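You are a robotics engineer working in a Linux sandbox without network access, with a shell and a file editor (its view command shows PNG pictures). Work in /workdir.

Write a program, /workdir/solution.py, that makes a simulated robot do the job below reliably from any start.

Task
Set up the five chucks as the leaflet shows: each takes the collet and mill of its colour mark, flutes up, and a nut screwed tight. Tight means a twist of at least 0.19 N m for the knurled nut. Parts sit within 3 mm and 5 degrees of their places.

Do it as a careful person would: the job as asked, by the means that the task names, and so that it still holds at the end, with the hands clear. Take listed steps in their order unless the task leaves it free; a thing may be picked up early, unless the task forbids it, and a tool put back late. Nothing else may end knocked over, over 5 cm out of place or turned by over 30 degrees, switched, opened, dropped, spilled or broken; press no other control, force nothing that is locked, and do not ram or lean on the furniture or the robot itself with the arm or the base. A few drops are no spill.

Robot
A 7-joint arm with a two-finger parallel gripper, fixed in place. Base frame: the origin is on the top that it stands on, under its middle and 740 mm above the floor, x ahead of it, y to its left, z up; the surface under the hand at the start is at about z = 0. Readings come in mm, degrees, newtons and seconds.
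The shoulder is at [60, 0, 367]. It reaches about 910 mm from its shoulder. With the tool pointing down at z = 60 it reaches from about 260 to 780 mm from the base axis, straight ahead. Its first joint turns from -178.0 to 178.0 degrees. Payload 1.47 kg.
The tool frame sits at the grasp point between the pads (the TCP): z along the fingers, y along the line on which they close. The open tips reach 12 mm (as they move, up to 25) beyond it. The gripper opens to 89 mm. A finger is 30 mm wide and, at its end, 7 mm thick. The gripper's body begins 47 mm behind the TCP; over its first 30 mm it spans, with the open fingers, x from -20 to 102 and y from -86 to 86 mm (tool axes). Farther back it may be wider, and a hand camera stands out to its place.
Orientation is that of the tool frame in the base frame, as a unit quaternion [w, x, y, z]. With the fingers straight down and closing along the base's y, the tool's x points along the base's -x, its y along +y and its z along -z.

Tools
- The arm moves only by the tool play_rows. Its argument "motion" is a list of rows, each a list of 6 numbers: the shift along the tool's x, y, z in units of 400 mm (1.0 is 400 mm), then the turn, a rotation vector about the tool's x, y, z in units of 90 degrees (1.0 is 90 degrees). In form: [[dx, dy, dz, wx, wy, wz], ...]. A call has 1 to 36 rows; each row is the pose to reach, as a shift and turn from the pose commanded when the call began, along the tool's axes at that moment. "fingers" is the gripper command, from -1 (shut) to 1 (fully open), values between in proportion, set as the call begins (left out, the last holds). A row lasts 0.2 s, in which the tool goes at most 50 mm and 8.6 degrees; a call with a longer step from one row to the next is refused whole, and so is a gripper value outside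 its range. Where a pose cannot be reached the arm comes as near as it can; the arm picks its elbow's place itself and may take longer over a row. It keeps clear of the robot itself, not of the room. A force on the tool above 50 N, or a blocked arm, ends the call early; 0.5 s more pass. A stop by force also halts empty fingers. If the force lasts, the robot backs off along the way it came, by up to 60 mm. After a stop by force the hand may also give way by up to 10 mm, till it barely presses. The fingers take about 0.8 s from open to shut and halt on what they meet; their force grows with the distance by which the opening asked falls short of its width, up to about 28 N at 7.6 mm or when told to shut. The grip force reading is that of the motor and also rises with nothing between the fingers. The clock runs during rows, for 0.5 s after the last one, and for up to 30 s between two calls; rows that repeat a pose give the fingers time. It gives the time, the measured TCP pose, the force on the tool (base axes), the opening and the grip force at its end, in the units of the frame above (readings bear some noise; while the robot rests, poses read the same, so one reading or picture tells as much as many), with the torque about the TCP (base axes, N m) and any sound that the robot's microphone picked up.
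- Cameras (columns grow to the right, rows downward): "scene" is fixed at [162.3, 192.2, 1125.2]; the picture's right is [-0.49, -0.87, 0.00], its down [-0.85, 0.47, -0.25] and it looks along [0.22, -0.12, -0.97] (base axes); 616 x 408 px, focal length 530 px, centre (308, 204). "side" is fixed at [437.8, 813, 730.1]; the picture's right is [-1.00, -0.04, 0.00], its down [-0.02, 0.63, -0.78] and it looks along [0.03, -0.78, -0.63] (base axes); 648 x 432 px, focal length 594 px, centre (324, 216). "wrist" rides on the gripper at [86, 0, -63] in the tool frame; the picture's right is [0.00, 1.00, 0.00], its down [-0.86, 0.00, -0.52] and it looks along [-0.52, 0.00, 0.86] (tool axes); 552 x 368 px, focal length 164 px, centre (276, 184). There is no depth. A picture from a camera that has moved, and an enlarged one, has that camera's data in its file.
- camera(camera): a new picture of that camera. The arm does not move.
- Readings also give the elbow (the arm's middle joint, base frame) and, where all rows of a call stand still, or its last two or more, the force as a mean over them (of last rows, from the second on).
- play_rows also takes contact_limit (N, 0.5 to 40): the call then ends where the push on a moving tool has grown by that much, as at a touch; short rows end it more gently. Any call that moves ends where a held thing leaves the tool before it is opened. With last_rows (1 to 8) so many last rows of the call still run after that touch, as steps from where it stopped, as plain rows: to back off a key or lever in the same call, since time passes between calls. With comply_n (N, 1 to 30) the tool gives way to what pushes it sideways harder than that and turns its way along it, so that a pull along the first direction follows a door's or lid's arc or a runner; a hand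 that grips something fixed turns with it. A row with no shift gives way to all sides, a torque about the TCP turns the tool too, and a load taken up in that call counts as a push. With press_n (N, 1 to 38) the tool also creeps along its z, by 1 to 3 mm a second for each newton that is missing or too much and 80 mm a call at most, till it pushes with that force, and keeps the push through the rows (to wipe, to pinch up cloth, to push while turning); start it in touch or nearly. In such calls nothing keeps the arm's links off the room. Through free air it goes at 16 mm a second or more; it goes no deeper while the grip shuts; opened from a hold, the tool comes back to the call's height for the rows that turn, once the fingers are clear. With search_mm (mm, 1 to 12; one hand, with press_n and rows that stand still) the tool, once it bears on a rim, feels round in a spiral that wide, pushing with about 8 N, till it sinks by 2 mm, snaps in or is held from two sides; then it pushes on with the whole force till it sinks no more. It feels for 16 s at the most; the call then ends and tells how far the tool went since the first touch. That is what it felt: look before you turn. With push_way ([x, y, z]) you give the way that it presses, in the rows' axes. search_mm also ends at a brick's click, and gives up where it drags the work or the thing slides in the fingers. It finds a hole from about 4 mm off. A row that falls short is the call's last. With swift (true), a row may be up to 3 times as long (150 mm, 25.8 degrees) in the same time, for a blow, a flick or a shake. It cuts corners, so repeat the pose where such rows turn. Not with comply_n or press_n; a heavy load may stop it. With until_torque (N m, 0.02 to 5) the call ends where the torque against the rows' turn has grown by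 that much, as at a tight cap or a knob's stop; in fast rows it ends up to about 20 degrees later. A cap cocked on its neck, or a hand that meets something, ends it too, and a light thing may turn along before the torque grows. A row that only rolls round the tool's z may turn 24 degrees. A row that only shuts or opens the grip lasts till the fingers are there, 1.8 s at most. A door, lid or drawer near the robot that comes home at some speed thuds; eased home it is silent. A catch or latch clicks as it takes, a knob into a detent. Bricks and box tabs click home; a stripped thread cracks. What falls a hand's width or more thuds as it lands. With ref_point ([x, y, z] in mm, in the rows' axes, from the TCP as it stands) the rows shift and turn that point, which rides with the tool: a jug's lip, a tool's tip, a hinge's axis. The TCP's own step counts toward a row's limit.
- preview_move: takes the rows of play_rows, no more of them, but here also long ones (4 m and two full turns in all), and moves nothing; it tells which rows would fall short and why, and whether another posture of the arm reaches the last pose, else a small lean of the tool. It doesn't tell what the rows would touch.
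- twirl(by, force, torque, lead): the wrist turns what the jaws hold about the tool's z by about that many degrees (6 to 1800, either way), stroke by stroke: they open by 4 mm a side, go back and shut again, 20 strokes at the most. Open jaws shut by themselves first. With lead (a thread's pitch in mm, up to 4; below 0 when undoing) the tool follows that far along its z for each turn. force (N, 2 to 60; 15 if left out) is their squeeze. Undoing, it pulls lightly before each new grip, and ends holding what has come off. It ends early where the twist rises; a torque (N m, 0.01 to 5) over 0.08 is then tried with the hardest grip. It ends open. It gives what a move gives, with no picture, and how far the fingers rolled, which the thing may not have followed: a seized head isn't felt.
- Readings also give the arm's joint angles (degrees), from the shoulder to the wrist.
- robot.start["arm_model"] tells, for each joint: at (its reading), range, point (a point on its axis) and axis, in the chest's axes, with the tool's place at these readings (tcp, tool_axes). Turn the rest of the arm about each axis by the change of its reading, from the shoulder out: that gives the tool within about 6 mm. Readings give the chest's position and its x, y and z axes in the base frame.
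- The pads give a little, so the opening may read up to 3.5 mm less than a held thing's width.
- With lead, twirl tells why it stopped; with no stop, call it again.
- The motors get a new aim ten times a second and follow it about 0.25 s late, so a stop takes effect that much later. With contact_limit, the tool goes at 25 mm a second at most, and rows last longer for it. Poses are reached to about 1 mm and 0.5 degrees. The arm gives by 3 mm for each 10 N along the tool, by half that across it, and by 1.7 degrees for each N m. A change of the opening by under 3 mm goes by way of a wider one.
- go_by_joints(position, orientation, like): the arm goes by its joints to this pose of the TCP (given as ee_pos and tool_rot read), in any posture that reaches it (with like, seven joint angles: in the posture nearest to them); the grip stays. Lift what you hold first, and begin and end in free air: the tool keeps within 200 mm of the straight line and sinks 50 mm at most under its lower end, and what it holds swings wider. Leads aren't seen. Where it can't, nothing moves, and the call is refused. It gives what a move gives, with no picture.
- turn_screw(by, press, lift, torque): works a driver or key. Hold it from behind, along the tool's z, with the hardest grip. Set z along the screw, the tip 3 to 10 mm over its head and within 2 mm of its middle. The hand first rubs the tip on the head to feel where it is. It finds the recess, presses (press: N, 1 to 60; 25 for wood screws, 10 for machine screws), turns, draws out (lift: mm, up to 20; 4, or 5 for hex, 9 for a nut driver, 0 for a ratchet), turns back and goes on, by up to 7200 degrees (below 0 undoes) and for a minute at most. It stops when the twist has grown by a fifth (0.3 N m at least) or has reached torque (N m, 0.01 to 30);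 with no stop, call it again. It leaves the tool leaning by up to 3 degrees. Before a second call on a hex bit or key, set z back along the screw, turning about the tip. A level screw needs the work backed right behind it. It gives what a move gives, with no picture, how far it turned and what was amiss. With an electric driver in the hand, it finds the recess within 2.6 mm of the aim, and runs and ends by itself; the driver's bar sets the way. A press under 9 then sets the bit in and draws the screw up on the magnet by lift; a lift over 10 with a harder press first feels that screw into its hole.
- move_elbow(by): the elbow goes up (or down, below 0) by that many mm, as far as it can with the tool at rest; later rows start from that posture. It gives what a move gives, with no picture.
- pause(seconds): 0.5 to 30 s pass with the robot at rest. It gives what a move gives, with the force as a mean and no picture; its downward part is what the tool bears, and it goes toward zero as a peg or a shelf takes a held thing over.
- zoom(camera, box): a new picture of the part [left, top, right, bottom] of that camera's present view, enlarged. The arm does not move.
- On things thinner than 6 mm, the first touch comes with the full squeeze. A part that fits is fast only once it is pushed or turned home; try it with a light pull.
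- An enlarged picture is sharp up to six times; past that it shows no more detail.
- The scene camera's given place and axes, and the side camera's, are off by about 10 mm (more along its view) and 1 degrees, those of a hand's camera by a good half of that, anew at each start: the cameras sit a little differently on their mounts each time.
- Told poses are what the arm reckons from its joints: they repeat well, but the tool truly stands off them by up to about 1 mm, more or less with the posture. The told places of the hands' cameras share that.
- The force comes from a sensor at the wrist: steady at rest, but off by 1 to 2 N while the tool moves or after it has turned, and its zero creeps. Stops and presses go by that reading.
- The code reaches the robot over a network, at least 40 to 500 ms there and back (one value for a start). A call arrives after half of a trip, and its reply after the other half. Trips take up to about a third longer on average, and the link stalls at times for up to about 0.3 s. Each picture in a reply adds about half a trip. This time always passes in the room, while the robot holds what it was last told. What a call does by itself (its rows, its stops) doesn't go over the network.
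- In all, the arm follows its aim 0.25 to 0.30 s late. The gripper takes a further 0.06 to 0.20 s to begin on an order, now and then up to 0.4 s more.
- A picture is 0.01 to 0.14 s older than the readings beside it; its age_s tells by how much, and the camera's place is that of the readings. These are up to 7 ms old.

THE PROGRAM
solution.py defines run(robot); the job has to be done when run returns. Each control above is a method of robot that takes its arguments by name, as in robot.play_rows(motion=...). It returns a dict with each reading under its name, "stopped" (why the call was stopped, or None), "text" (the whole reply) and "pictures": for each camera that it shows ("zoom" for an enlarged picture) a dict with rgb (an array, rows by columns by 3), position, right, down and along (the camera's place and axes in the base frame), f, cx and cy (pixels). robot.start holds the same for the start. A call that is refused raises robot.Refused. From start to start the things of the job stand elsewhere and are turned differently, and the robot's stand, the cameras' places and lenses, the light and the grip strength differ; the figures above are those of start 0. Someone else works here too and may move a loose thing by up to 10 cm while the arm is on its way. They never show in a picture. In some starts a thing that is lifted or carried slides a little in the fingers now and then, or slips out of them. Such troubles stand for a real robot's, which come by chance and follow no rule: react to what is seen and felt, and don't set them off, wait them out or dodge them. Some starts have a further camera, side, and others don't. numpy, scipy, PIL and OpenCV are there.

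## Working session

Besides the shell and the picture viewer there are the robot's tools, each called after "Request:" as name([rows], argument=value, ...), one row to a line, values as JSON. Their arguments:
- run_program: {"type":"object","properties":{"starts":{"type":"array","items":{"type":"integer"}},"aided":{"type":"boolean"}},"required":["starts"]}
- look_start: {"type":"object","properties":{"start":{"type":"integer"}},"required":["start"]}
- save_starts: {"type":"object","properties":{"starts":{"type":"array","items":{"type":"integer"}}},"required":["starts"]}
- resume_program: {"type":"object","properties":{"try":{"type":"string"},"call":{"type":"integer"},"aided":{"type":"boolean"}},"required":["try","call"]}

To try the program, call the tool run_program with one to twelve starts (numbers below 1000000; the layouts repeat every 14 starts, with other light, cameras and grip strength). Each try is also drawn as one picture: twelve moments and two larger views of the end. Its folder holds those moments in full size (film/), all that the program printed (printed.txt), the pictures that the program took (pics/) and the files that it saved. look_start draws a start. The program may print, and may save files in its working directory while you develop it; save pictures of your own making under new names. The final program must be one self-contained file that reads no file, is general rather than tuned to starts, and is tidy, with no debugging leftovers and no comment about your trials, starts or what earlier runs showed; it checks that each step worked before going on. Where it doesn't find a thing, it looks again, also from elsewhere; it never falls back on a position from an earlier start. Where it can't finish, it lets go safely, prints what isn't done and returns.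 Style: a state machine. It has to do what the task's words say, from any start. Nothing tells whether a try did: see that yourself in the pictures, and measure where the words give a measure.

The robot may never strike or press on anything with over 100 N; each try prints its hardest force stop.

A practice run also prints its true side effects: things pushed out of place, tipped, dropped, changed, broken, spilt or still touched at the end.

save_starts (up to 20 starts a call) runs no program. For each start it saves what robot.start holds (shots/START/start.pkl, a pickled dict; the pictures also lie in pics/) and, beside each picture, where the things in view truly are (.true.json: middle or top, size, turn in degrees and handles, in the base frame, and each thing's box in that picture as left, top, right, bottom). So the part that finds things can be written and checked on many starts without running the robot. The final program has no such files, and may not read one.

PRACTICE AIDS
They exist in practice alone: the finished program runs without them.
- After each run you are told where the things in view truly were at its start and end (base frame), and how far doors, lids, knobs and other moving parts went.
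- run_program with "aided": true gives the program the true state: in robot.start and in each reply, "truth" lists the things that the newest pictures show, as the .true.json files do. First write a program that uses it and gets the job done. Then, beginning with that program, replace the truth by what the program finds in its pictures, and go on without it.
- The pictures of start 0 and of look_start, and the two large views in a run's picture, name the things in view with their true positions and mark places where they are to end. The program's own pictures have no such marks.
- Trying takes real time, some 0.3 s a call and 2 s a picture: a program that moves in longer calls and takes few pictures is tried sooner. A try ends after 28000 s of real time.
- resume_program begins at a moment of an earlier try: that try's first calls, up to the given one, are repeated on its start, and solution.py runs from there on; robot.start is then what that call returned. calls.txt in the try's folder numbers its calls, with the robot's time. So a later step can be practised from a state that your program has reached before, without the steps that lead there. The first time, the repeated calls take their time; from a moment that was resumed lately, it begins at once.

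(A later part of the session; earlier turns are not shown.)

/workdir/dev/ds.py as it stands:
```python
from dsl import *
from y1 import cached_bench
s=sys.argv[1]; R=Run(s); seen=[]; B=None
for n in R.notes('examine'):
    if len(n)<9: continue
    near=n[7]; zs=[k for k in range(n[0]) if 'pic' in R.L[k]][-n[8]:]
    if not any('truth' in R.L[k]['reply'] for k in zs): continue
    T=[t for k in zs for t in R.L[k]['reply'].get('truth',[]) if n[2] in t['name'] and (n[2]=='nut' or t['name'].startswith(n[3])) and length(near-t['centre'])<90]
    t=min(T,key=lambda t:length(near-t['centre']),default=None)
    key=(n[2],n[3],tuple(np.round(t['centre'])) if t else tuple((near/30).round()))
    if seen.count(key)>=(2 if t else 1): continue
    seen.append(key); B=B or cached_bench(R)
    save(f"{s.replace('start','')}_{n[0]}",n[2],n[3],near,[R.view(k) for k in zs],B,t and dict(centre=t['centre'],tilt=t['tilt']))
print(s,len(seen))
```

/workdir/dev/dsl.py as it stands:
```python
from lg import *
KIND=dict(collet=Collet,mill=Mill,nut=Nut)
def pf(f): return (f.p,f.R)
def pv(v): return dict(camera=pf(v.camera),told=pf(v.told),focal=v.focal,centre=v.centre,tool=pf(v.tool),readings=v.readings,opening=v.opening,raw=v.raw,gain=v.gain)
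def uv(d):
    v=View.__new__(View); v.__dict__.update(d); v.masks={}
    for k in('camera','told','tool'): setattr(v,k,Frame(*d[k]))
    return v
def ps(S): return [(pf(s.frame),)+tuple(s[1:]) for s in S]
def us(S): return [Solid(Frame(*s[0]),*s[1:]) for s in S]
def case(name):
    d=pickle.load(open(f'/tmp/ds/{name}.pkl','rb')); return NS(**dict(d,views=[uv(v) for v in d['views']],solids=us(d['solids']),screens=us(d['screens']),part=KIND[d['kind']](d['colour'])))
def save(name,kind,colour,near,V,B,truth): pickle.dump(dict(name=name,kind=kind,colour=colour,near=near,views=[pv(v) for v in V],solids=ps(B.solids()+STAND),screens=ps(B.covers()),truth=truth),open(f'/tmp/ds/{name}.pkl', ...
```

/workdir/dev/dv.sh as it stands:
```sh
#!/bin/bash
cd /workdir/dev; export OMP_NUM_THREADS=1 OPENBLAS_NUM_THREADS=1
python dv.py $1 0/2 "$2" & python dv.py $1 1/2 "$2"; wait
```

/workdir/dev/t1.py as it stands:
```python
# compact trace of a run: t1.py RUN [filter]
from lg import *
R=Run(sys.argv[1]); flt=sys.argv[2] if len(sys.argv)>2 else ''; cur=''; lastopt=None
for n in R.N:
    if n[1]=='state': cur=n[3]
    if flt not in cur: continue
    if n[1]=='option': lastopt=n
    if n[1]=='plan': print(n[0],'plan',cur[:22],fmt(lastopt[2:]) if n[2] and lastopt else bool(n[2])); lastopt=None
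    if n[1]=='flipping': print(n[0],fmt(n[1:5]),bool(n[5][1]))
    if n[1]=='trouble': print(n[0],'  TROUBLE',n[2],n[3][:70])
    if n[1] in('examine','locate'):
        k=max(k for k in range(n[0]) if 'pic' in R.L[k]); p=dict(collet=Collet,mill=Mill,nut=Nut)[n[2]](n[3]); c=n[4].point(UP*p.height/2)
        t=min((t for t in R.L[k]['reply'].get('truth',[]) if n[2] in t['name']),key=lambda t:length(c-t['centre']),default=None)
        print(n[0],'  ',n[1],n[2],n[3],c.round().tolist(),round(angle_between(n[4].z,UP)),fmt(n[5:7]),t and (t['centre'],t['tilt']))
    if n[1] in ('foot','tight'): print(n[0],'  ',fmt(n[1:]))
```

```bash
cd /workdir/dev; (for s in 240 243; do python ds.py 031_start$s; done) & (for s in 232 230 235; do python ds.py 031_start$s; done); wait; for s in 240 243 232; do echo == $s; ./py t1.py 031_$s | cut -c1-190; done
```

```text
031_start240 6
031_start232 19
031_start230 8
031_start243 12
031_start235 5
== 240
52 plan collet of the white ch [0 0 0 False 0.0]
55    locate collet white [731.0, -79.0, 20.0] 0 [1.0 0.97] ([731.0, -81.0, 20.0], 0)
71   TROUBLE CARRY the collet of the white chuck has left the fingers (on purpose)
79    examine collet white [88.0, -337.0, 21.0] 82 [0.9 0] ([88.0, -337.0, 22.0], 82)
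79 plan collet of the white ch [43.5 0 0 False 4.61]
82    locate collet white [89.0, -335.0, 21.0] 82 [0.6 0.26] ([88.0, -337.0, 22.0], 82)
82   TROUBLE APPROACH the collet of the white chuck is not where it was
92    examine collet white [89.0, -337.0, 22.0] 82 [0.56 0] ([88.0, -337.0, 22.0], 82)
136    examine collet white [89.0, -337.0, 23.0] 82 [0.85 0] ([88.0, -337.0, 22.0], 82)
136 plan collet of the white ch [43.5 0 0 False 2.54]
139    locate collet white [91.0, -332.0, 23.0] 82 [0.63 0.19] ([88.0, -337.0, 22.0], 82)
139   TROUBLE APPROACH the collet of the white chuck is not where it was
148    examine collet white [89.0, -337.0, 22.0] 82 [0.61 0] ([88.0, -337.0, 22.0], 82)
201    examine collet white [159.0, -449.0, 26.0] 180 [0.1 0] ([88.0, -337.0, 22.0], 82)
208    examine collet white [175.0, -585.0, 12.0] 82 [0.27 0] ([88.0, -337.0, 22.0], 82)
233    examine collet white [221.0, -591.0, 45.0] 82 [0.22 0] ([88.0, -337.0, 22.0], 82)
242    examine collet white [939.0, 175.0, 39.0] 82 [0.07 0] ([507.0, -78.0, 20.0], 0)
295    examine collet white [100.0, -341.0, 25.0] 0 [0.32 0] ([88.0, -337.0, 22.0], 82)
320    examine collet white [317.0, -590.0, 38.0] 81 [0.23 0] ([430.0, -351.0, 20.0], 0)
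== 243
54 plan collet of the white ch [0 0 0 False 0.14]
58    locate collet white [627.0, 151.0, 25.0] 0 [0.92 0.96] ([627.0, 151.0, 25.0], 0)
78   TROUBLE CARRY the collet of the white chuck has left the fingers (on purpose)
87    examine collet white [198.0, -213.0, 26.0] 180 [0.22 0] ([193.0, -268.0, 22.0], 81)
132    examine collet white [193.0, -268.0, 22.0] 82 [0.62 0] ([193.0, -268.0, 22.0], 81)
138    examine collet white [245.0, -322.0, 56.0] 82 [0.01 0] ([193.0, -268.0, 22.0], 81)
161    examine collet white [204.0, -298.0, 97.0] 82 [0.01 0] ([193.0, -268.0, 22.0], 81)
169    examine collet white [563.0, -259.0, 19.0] 180 [0.21 0] ([451.0, -46.0, 20.0], 0)
177    examine collet white [214.0, 399.0, -1.0] 0 [0.11 0] ([297.0, 215.0, 20.0], 0)
182    examine collet white [736.0, -95.0, 12.0] 82 [0.26 0] ([868.0, 123.0, 20.0], 0)
182 plan collet of the white ch [43.5 0 0 False 2.77]
187    locate collet white [193.0, -268.0, 22.0] 81 [0.55 0.35] ([193.0, -268.0, 22.0], 81)
187   TROUBLE APPROACH the collet of the white chuck is not where it was
195    examine collet white [194.0, -268.0, 25.0] 81 [0.55 0] ([193.0, -268.0, 22.0], 81)
276    examine collet white [746.0, -92.0, 20.0] 180 [0.18 0] ([868.0, 123.0, 20.0], 0)
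282    examine collet white [730.0, -104.0, -3.0] 82 [-0.0 0] ([868.0, 123.0, 20.0], 0)
324    examine collet white [742.0, -81.0, 19.0] 147 [0.11 0] ([868.0, 123.0, 20.0], 0)
361    examine collet white [743.0, -92.0, 23.0] 180 [0.16 0] ([868.0, 123.0, 20.0], 0)
366    examine collet white [733.0, -92.0, 13.0] 81 [0.37 0] ([868.0, 123.0, 20.0], 0)
445    examine collet white [743.0, -92.0, 23.0] 180 [0.17 0] ([868.0, 123.0, 20.0], 0)
450    examine collet white [735.0, -94.0, 11.0] 82 [0.33 0] ([868.0, 123.0, 20.0], 0)
== 232
60 plan collet of the white ch [0 0 0 False 0.0]
64    locate collet white [482.0, 115.0, 20.0] 0 [1.0 0.99] ([482.0, 115.0, 20.0], 0)
80   TROUBLE CARRY the collet of the white chuck has left the fingers (on purpose)
88    examine collet white [322.0, -559.0, 20.0] 180 [1.02 0] ([322.0, -559.0, 20.0], 180)
88 plan collet of the white ch False
92   TROUBLE SHOVE the hand cannot get round the collet of the white chuck
103    examine collet white [507.0, -558.0, 19.0] 180 [0.7 0] ([508.0, -558.0, 20.0], 180)
153    examine collet white [573.0, -518.0, 8.0] 81 [0.3 0] ([508.0, -558.0, 20.0], 180)
160    examine collet white [505.0, -566.0, 108.0] 82 [0.13 0] ([508.0, -558.0, 20.0], 180)
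179    examine collet white [561.0, 141.0, 53.0] 82 [-0.14 0] ([532.0, -70.0, 20.0], 0)
187    examine collet white [169.0, -909.0, 17.0] 82 [0.13 0] ([508.0, -558.0, 20.0], 180)
195    examine collet white [596.0, -482.0, 58.0] 0 [0.26 0] ([508.0, -558.0, 20.0], 180)
203    examine collet white [598.0, -443.0, 64.0] 0 [0.2 0] ([508.0, -558.0, 20.0], 180)
223    examine collet white [583.0, -368.0, 29.0] 180 [0.03 0] ([508.0, -558.0, 20.0], 180)
223 plan collet of the white ch False
223   TROUBLE NUDGE the hand cannot get round the collet of the white chuck
232    examine collet white [90.0, -956.0, 3.0] 0 [-0.07 0] ([508.0, -558.0, 20.0], 180)
277    examine collet white [582.0, -353.0, 11.0] 82 [0.39 0] ([508.0, -558.0, 20.0], 180)
286    examine collet white [578.0, -265.0, 83.0] 0 [0.25 0] ([532.0, -70.0, 20.0], 0)
306    examine collet white [586.0, -474.0, 34.0] 0 [0.18 0] ([508.0, -558.0, 20.0], 180)
312    examine collet white [92.0, -895.0, 72.0] 0 [-0.12 0] ([508.0, -558.0, 20.0], 180)
318    examine collet white [319.0, -912.0, 2.0] 82 [0.25 0] ([508.0, -558.0, 20.0], 180)
341    examine collet white [499.0, -234.0, 158.0] 82 [0.3 0] ([532.0, -70.0, 20.0], 0)
349    examine collet white [590.0, -452.0, 49.0] 16 [0.14 0] ([508.0, -558.0, 20.0], 180)
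358    examine collet white [537.0, -527.0, 19.0] 180 [0.23 0] ([508.0, -558.0, 20.0], 180)
358 plan collet of the white ch False
358   TROUBLE NUDGE the hand cannot get round the collet of the white chuck
366    examine collet white [88.0, -944.0, 38.0] 81 [-0.12 0] ([508.0, -558.0, 20.0], 180)
427    examine collet white [78.0, -951.0, 14.0] 0 [-0.11 0] ([508.0, -558.0, 20.0], 180)
433    examine collet white [-124.0, -168.0, 57.0] 82 [0.09 0] ([108.0, -148.0, 20.0], 0)
455    examine collet white [580.0, -303.0, 22.0] 180 [0.18 0] ([357.0, -354.0, 20.0], 0)
455 plan collet of the white ch False
455   TROUBLE NUDGE the hand cannot get round the collet of the white chuck
464    examine collet white [59.0, -910.0, 12.0] 82 [0.14 0] ([508.0, -558.0, 20.0], 180)
511    examine collet white [222.0, -634.0, 56.0] 46 [0.21 0] ([508.0, -558.0, 20.0], 180)
531    examine collet white [78.0, -947.0, 8.0] 0 [-0.09 0] ([508.0, -558.0, 20.0], 180)
541    examine collet white [581.0, -478.0, 27.0] 180 [0.16 0] ([508.0, -558.0, 20.0], 180)
554 plan collet of the white ch False
554   TROUBLE NUDGE the hand cannot get round the collet of the white chuck
562    examine collet white [91.0, -947.0, 24.0] 82 [-0.01 0] ([508.0, -558.0, 20.0], 180)
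621    examine collet white [43.0, -908.0, 24.0] 82 [-0.11 0] ([508.0, -558.0, 20.0], 180)
629    examine collet white [585.0, -393.0, 24.0] 82 [0.46 0] ([508.0, -558.0, 20.0], 180)
636    examine collet white [330.0, -911.0, 7.0] 82 [0.21 0] ([508.0, -558.0, 20.0], 180)
657    examine collet white [592.0, -440.0, 88.0] 82 [0.18 0] ([508.0, -558.0, 20.0], 180)
```

```bash
cd /workdir/dev; cat src/50_vision*; cat dw.py; cat dx.py; cat dg.py; cat dv.py
```

```text
# ------------------------------------------------------------------ vision

WRIST_CAMERA = Frame(np.array([86., 0., -63.4]), rot(1, -31.15) @ rot(2, 90))
MAT_COLOUR = np.array([88, 110, 90], np.float32)
ANY = (-2, -1, 998, 999)
# In a picture balanced on the mat: the hue, how far from it a shade is full and where it
# has faded, then saturation and value, each as: begins, full, still full, faded.
SHADES = {
    "red": (0, 9, 16, (.3, .5, 2, 3), (20, 40, 998, 999)),
    "yellow": (52, 8, 16, (.3, .5, 2, 3), (25, 150, 998, 999)),
    "green": (119, 15, 25, (.29, .44, 2, 3), (14, 28, 998, 999)),
    "blue": (228, 14, 24, (.3, .5, 2, 3), (20, 40, 998, 999)),
    "white": (0, 180, 181, (-2, -1, .13, .17), (115, 140, 998, 999)),
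    "pale": (0, 180, 181, (-2, -1, .1, .15), (55, 150, 998, 999)),
    "cream": (38, 15, 25, (-2, -1, .27, .35), (55, 150, 998, 999)),
    "wood": (25, 9, 12, (.2, .3, 2, 3), (20, 30, 998, 999)),
    "mat": (126, 25, 38, (.1, .15, .33, .41), (24, 36, 998, 999)),
    "black": (0, 180, 181, ANY, (-2, -1, 22, 36)),
    "grey": (0, 180, 181, (-2, -1, .1, .16), (-2, -1, 110, 140)),
    "slate": (245, 60, 80, (-2, -1, .3, .4), (-2, -1, 70, 100)),
}
DARK, PALE = "black grey slate", "pale cream"


def shade_of(colour):
    return PALE if colour == "white" else colour


def tones_of(rgb):
    return np.log(rgb + 20)


def mat_pixels(rgb):
    r, g, b = np.moveaxis(rgb + 1, -1, 0)
    green = 2 * g / (r + b)
    return (g > 40) & (green > 1.12) & (green < 1.45) & (g > 1.04 * np.maximum(r, b))


class Mount:
    """Corrects the wrist camera's told poses.

    error holds the camera's shift and turn on the hand, then the errors of the joints' readings.
    """
    SPREAD = np.repeat([6, .7, .12], [3, 3, 7])

    def __init__(self):
        self.error = np.zeros(len(self.SPREAD))
        self.offsets = []

    def compare(self, camera, tool):
        self.offsets.append(camera.p - tool.point(WRIST_CAMERA.p))

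    def on_hand(self):
        return WRIST_CAMERA @ Frame(self.error[:3], turn(self.error[3:6]))

    def true(self, view, error):
        told = view.told.moved(-np.mean(self.offsets, 0))
        return drift(view.readings, error[6:]) @ told @ Frame(error[:3], turn(error[3:6]))

    def correct(self, views):
        for view in views:
            view.camera = self.true(view, self.error)
            view.tool = view.camera @ self.on_hand().inverse()


class View:
    """A picture, balanced on the mat's colour, with the camera that took it; that may ride on an arm."""

    def __init__(self, picture, arm=None, gain=1.):
        u, _, vt = np.linalg.svd(np.c_[picture["right"], picture["down"], picture["along"]])
        self.camera = self.told = Frame(np.array(picture["position"], float), u @ vt)
        self.focal, self.centre = picture["f"], np.array([picture["cx"], picture["cy"]]) - .5
        self.tool, self.readings, self.opening = (arm.tool, arm.readings, arm.opening) if arm else (None,) * 3
        self.raw, self.gain, self.masks = np.asarray(picture["rgb"], np.uint8), 1., {}
        mat = self.rgb[mat_pixels(self.rgb)]
        self.gain = MAT_COLOUR / np.median(mat, 0) if mat.size > .12 * self.raw.size else gain

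    @property
    def rgb(self):
        return cv2.GaussianBlur(np.float32(self.raw), (0, 0), .7) * np.float32(self.gain)

    def project(self, points, camera=None):
        v = (camera or self.camera).local(points)
        return self.centre + self.focal * v[..., :2] / np.maximum(v[..., 2:], 1e-3)

    def on_level(self, pixels, z):
        """Where the rays through these pixels meet the height z."""
        camera, slope = self.camera, (pixels - self.centre) / self.focal
        rays = slope @ camera.R[:, :2].T + camera.z
        return camera.p + rays * (z - camera.p[2]) / np.minimum(rays[..., 2:], -1e-3)

    def mask(self, shades):
        """How fully each pixel has one of the shades, which are named in one string; in bytes."""
        if shades not in self.masks:
            hue, saturation, value = cv2.split(cv2.cvtColor(self.rgb, cv2.COLOR_RGB2HSV))
            mask = np.zeros(hue.shape, np.float32)
            for middle, full, faded, saturations, values in (SHADES[name] for name in shades.split()):
                share = (np.interp(np.abs(wrap(hue - middle)), (full, faded), (1, 0))
                         * np.interp(saturation, saturations, (0, 1, 1, 0)) * np.interp(value, values, (0, 1, 1, 0)))
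                np.maximum(mask, share, out=mask)
            self.masks[shades] = np.uint8(255 * mask + .5)
        return self.masks[shades]

    def without_ground(self, shades, point):
        """A copy in which, on a ground of these shades, only what is lighter counts; a part is at the point."""
        view, mask, level = copy(self), self.mask(shades), self.rgb[..., 0] / 2
        radius = min(int(30 * self.focal / length(point - self.camera.p)), 120)
        ground = cv2.medianBlur(cv2.convertScaleAbs(level * (mask > 50)), 2 * radius + 1)
        view.masks = {shades: np.uint8(mask * np.interp(level / (ground + .5), (.98, 1.1), (0, 1)))}
        return view

    @cached_property
    def past_hand(self):
        """A mask of where the hand does not fill the picture."""
        free = np.full(self.raw.shape[:2], 255, np.uint8)
        if self.tool:
            half, tip = self.opening / 2, tip_reach(self.opening)
            pieces = [grid((-24, 24), (-56, 56), (-44, -75))]
            for side in (np.ones(2), -np.ones(2)):
                root = grid((-17, 17), side * (half, half + 17), (tip - 11, tip - 40))
                pieces += [grid((-16, 16), side * (half - .5, half + 8.5), (tip + 1.5, tip - 40)), root,
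                           np.r_[root[1::2], grid((-20, 20), side * (10, 66 + half / 2), (-48, -75))]]
            for piece in pieces:
                self.blot(free, self.tool.points(piece))
        return free

    def blot(self, image, points):
        """Clears an image of this view's size within the outline of the points."""
        if (self.camera.local(points)[:, 2] > 0).any():
            corners = np.clip(self.project(points), -2e4, 2e4)
            cv2.fillConvexPoly(image, cv2.convexHull(corners.astype(np.int32)), 0)

    def change(self, former):
        """How fully each pixel differs from a former view that was taken from the same place."""
        pixels = former.project(self.on_level(np.indices(self.raw.shape[1::-1]).T, 20))
        low, high = (sample(bound(tones_of(former.rgb), np.ones((3, 3))), pixels) for bound in (cv2.erode, cv2.dilate))
        tones = tones_of(self.rgb)
        tones -= np.median(tones - (low + high) / 2, (0, 1))
        change = np.interp(np.maximum(low - tones, tones - high).max(-1), (.12, .3), (0, 1))
        return np.float32(change * (sample(former.past_hand, pixels) > .99))

    def sees(self, points, screens=()):
        """1 for points within the picture that neither the hand nor a screen hides."""
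        seen = sample(self.past_hand, self.project(points))
        for screen in screens:
            seen = seen * ~hides(screen, self.camera.p, points)
        return seen

    def shows(self, shades, points):
        return sample(self.mask(shades), self.project(points))


class Eyes:
    """Takes pictures with the wrist camera."""

    def __init__(self, arm):
        self.arm, self.mount, self.gain = arm, Mount(), 1.
        self.lens = self.view(arm.robot.start["pictures"]["wrist"])
        self.size = np.array(self.lens.raw.shape[1::-1])

    def view(self, picture):
        view = View(picture, self.arm, self.gain)
        self.mount.compare(view.told, self.arm.told)
        self.mount.correct([view])
        return view

    def whole(self):
        view = self.view(self.arm.robot.camera(camera="wrist")["pictures"]["wrist"])
        self.gain = view.gain
        return view

    def zoom(self, middle, share):
        """The part of the picture round middle that is this share of it wide and high."""
        middle = np.clip(middle, share / 2, 1 - share / 2)
        box = np.r_[(middle - share / 2) * self.size, (middle + share / 2) * self.size]
        return self.view(self.arm.robot.zoom(camera="wrist", box=[round(v) for v in box.tolist()])["pictures"]["zoom"])

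    def on(self, points, margin=0.):
        """As large a picture as takes in these points, with a margin round them."""
        points = (points[:, None] + circle(margin, 0, 8)).reshape(-1, 3)
        camera = self.arm.tool @ self.mount.on_hand()
        places = np.clip(self.lens.project(points, camera) / self.size, 0, 1)
        return self.zoom((places.min(0) + places.max(0)) / 2, max(np.ptp(places, axis=0).max(), 1 / 6))


def sample(image, pixels):
    """The image's values at the pixels, which may lie between its own; 0 outside it, 1 for a full byte."""
    flat = np.clip(pixels.reshape(-1, 2), -9, 9999).astype(np.float32)
    sheet = np.pad(flat, ((0, -len(flat) % 1024), (0, 0))).reshape(-1, 1024, 2)
    values = cv2.remap(image, sheet, None, cv2.INTER_LINEAR).reshape((-1,) + image.shape[2:])
    values = values[:len(flat)].reshape(pixels.shape[:-1] + image.shape[2:])
    return values / np.float32(255) if image.dtype == np.uint8 else values


def hides(solid, eye, points):
    """Whether the box round a solid lies between the eye and the points."""
    start = solid.frame.local(eye)
    ray = solid.frame.local(points) - start + 1e-9
    enter, leave = 0., 1.
    for k in range(3):
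        a, b = ((bound[k] - start[..., k]) / ray[..., k] for bound in (solid.low, solid.high))
        enter, leave = np.maximum(enter, np.minimum(a, b)), np.minimum(leave, np.maximum(a, b))
    return enter < leave


def votes(views, shades, points, screens=()):
    """For each shade and point, the share of the views of the point that show the shade."""
    shown, seen = 0., .2
    for view in views:
        pixels, in_sight = view.project(points), view.sees(points, screens)
        shown = shown + in_sight * np.array([sample(view.mask(shade), pixels) for shade in shades])
        seen = seen + in_sight
    return shown / seen


def flat_frames(poses):
    return Frame(np.c_[poses[:, :2], np.zeros(len(poses))], rot(2, poses[:, 2]))


def match(views, pattern, frames, screens=()):
    """How well a pattern, a list of shades, points and weight, fits at each frame."""
    return sum(weight * votes(views, [shades], frames.points(points), screens)[0].mean(-1)
               for shades, points, weight in pattern)


def search(score, poses, steps, keep=30, rounds=7):
    """Narrows poses (x, y, yaw) down to the best frame; gives it with its score."""
    moves = grid(*[(-1, 0, 1)] * 3) * steps
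    for k in range(rounds):
        scores = np.concatenate([score(flat_frames(poses[i:i + 2000])) for i in range(0, len(poses), 2000)])
        best = poses[np.argsort(-scores)[:keep]]
        poses = np.unique((best[:, None] + moves * .55 ** (k + 1)).reshape(-1, 3).round(3), axis=0)
    return Frame.flat(*best[0]), scores.max()


def blobs(view, shades, z, least, most):
    """The middles, at height z, of the patches of these shades whose area is in range."""
    mask = (view.mask(shades) & view.past_hand) // 255
    _, _, stats, middles = cv2.connectedComponentsWithStats(mask)
    places = view.on_level(middles[1:], z)
    areas = stats[1:, cv2.CC_STAT_AREA] * (view.camera.local(places)[:, 2] / view.focal) ** 2
    return places[(areas > least) & (areas < most)]


class Edge(NamedTuple):
    """Points along a thing's edge, points just inside them, and the inside's shade.

    The shade may also be "lighter", "darker" or "any".
    """
    points: np.ndarray
    along: np.ndarray
    inside: np.ndarray
    shade: str


def trace(view, frame, edge, reach, screens):
    """Finds an edge in a view within reach mm: gives pixels, normals and which hold."""
    points = frame.points(edge.points)
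    pixels = view.project(points)
    normals = unit(view.project(frame.points(edge.points + .2 * edge.along)) - pixels)[:, ::-1] * [1, -1]
    inward = view.project(frame.points(edge.inside)) - pixels
    normals *= np.where((normals * inward).sum(1) > 0, -1, 1)[:, None]
    scale = view.focal / max(view.camera.local(points.mean(0))[2], 40)
    span = np.ceil(max(reach * scale, 2)) + 3
    offsets = np.arange(-span, span + .1, .5)
    probes = pixels[:, None] + offsets[:, None] * normals[:, None]
    rgb = sample(view.rgb, probes)
    if edge.shade in ("lighter", "darker", "any"):
        level = np.log(rgb.max(-1) + 12) * (-1 if edge.shade == "darker" else 1)
    else:
        level = sample(view.mask(edge.shade), probes)
    step = level[:, :-10] - level[:, 10:]
    step = np.clip(np.abs(step) if edge.shade == "any" else step, 0, 1)
    slope = length(rgb[:, 7:-3] - rgb[:, 3:-7])
    free = sample(view.past_hand, probes) > .99
    strength = slope * step * (free[:, :-10] & free[:, 10:])
    rows = np.arange(len(pixels))
    best = np.clip((strength * (1 - .4 * np.abs(offsets[5:-5]) / span)).argmax(1), 1, strength.shape[1] - 2)
    before, peak, after = (slope[rows, best + k] for k in (-1, 0, 1))
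    shift = offsets[best + 5] + .5 * np.clip(.5 * (after - before) / np.maximum(2 * peak - before - after, 1e-3), -1, 1)
    seen = view.sees(points, screens) > .99
    return pixels + shift[:, None] * normals, normals, seen, seen & (strength[rows, best] > .6), scale


def align(start, spread, sightings, reaches, screens=()):
    """Adjusts parameters, from start and within about spread of zero, until edges fit.

    sightings(parameters) lists view, camera, frame and a maker of edges. Gives the
    parameters and the share of the edge points in sight that fit.
    """
    values = np.array(start, float)
    for reach in reaches:
        traced = [[(edge.points, *trace(view, frame, edge, reach, screens)) for edge in edges()]
                  for view, _, frame, edges in sightings(values)]

        def misses(trial):
            return np.concatenate([((view.project(frame.points(points), camera) - pixels) * normals).sum(1)[found]
                                   for (view, camera, frame, _), lines in zip(sightings(trial), traced)
                                   for points, pixels, normals, _, found, _ in lines])

        lines = sum(traced, [])
        scale = np.mean([line[-1] for line in lines])
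        soft = max(.7, reach * scale / 4)

        def residuals(trial):
            miss = misses(trial) / soft
            return np.r_[np.sign(miss) * np.sqrt(np.log1p(miss ** 2)), trial / spread]

        values = least_squares(residuals, values, x_scale=spread, max_nfev=12, method="trf").x
    in_sight = sum(line[3].sum() for line in lines)
    least = .25 * max(sum(len(line[0]) for line in lines) for lines in traced)
    return values, (np.abs(misses(values)) < max(1., .35 * scale)).sum() / max(in_sight, least)


# dw.py TAG names...: draws results of the data set
from dsl import *
res={**pickle.load(open(f'/tmp/dv_{sys.argv[1]}_0.pkl','rb')),**pickle.load(open(f'/tmp/dv_{sys.argv[1]}_1.pkl','rb'))}; ims=[]; S=300
for a in sys.argv[2:]:
    c=case(a); p=c.part; F=Frame(*res[a]['frame']); m=np.array(c.truth['centre'],float) if c.truth else res[a]['mid']
    for k in range(3):
        if k>=len(c.views): ims.append(np.zeros((S,S,3),np.uint8)); continue
        v=c.views[k]; u=v.project(m); K=S/2/((75 if p.kind=='mill' else 45)*v.focal/length(v.camera.p-m)); M=np.array([[K,0,S/2-K*u[0]],[0,K,S/2-K*u[1]]])
        im=cv2.warpAffine(v.rgb.clip(0,255).astype(np.uint8),M,(S,S),flags=cv2.INTER_CUBIC); f=facing(F,v.camera.p)
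        for e in p.edges(v,f):
            px,nr,seen,found,sc=trace(v,f,e,1,()); pr=v.project(f.points(e.points)); miss=((pr-px)*nr).sum(1)
            for q,fo,mi in zip(pr*K+M[:,2],found,miss): cv2.circle(im,tuple(np.int32(q.round())),1,(255,0,0) if not fo else (0,255,0) if abs(mi)<max(1,.35*sc) else (255,255,0),-1)
        ims.append(im)
    ims.append(cv2.warpAffine(v.mask(p.shades[0]),M,(S,S)))
show(ims,4)
from dsl import *
ims=[]
for a in sys.argv[1:]:
    c=case(a.split(':')[0]); v=c.views[int(a.split(':')[1])]; sh=c.part.shades[0]
    m=v.without_ground(sh,c.near).mask(sh)
    ims+=[cv2.resize(v.raw,(330,220),interpolation=cv2.INTER_AREA),cv2.resize(np.dstack([m,m,np.maximum(m,v.mask(sh)//2)]),(330,220),interpolation=cv2.INTER_AREA)]
show(ims,4)
from dsl import *
for a in sys.argv[1:]:
    c=case(a); del NOTES[:]; t0=time.time(); c.part.examine(c.views,c.near,c.solids,c.screens); print(a,c.truth,round(time.time()-t0,1))
    for n in NOTES: print('  ',*map(fmt,n[1:]))
# dv.py TAG part/of [filter]: runs examine on the data set
from dsl import *
tag=sys.argv[1]; i,n=map(int,sys.argv[2].split('/')); flt=sys.argv[3] if len(sys.argv)>3 else 'True'
out={}
for f in sorted(glob.glob('/tmp/ds/*.pkl'))[i::n]:
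    c=case(os.path.basename(f)[:-4]); kind,colour,name=c.kind,c.colour,c.name
    if not eval(flt): continue
    t0=time.process_time(); fr,sure=c.part.examine(c.views,c.near,c.solids,c.screens)
    mid=fr.point(UP*c.part.height/2)
    out[name]=dict(kind=kind,colour=colour,sure=float(sure),mid=mid,z=fr.z,frame=pf(fr),tilt=angle_between(fr.z,UP),truth=c.truth,near=c.near,t=time.process_time()-t0)
pickle.dump(out,open(f'/tmp/dv_{tag}_{i}.pkl','wb'))
```

```bash
cd /workdir/dev; ls /tmp/ds | grep 031_ | tr '\n' ' '; ./dv.sh cur "name.startswith('031_') and kind=='collet' and name.split('_')[2] in ('79','92','136','148','87','132','195','88','103','295')"; python dw.py cur 031_240_79 031_240_92 031_243_132 031_232_88 031_232_103
```

```text
031_230_113.pkl 031_230_159.pkl 031_230_204.pkl 031_230_219.pkl 031_230_234.pkl 031_230_249.pkl 031_230_263.pkl 031_230_87.pkl 031_232_103.pkl 031_232_153.pkl 031_232_179.pkl 031_232_187.pkl 031_232_195.pkl 031_232_203.pkl 031_232_223.pkl 031_232_277.pkl 031_232_286.pkl 031_232_306.pkl 031_232_312.pkl 031_232_318.pkl 031_232_341.pkl 031_232_358.pkl 031_232_433.pkl 031_232_455.pkl 031_232_511.pkl 031_232_541.pkl 031_232_88.pkl 031_235_104.pkl 031_235_151.pkl 031_235_200.pkl 031_235_227.pkl 031_235_79.pkl 031_240_208.pkl 031_240_233.pkl 031_240_242.pkl 031_240_320.pkl 031_240_79.pkl 031_240_92.pkl 031_243_132.pkl 031_243_138.pkl 031_243_161.pkl 031_243_169.pkl 031_243_177.pkl 031_243_182.pkl 031_243_276.pkl 031_243_282.pkl 031_243_324.pkl 031_243_366.pkl 031_243_445.pkl 031_243_87.pkl 
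```

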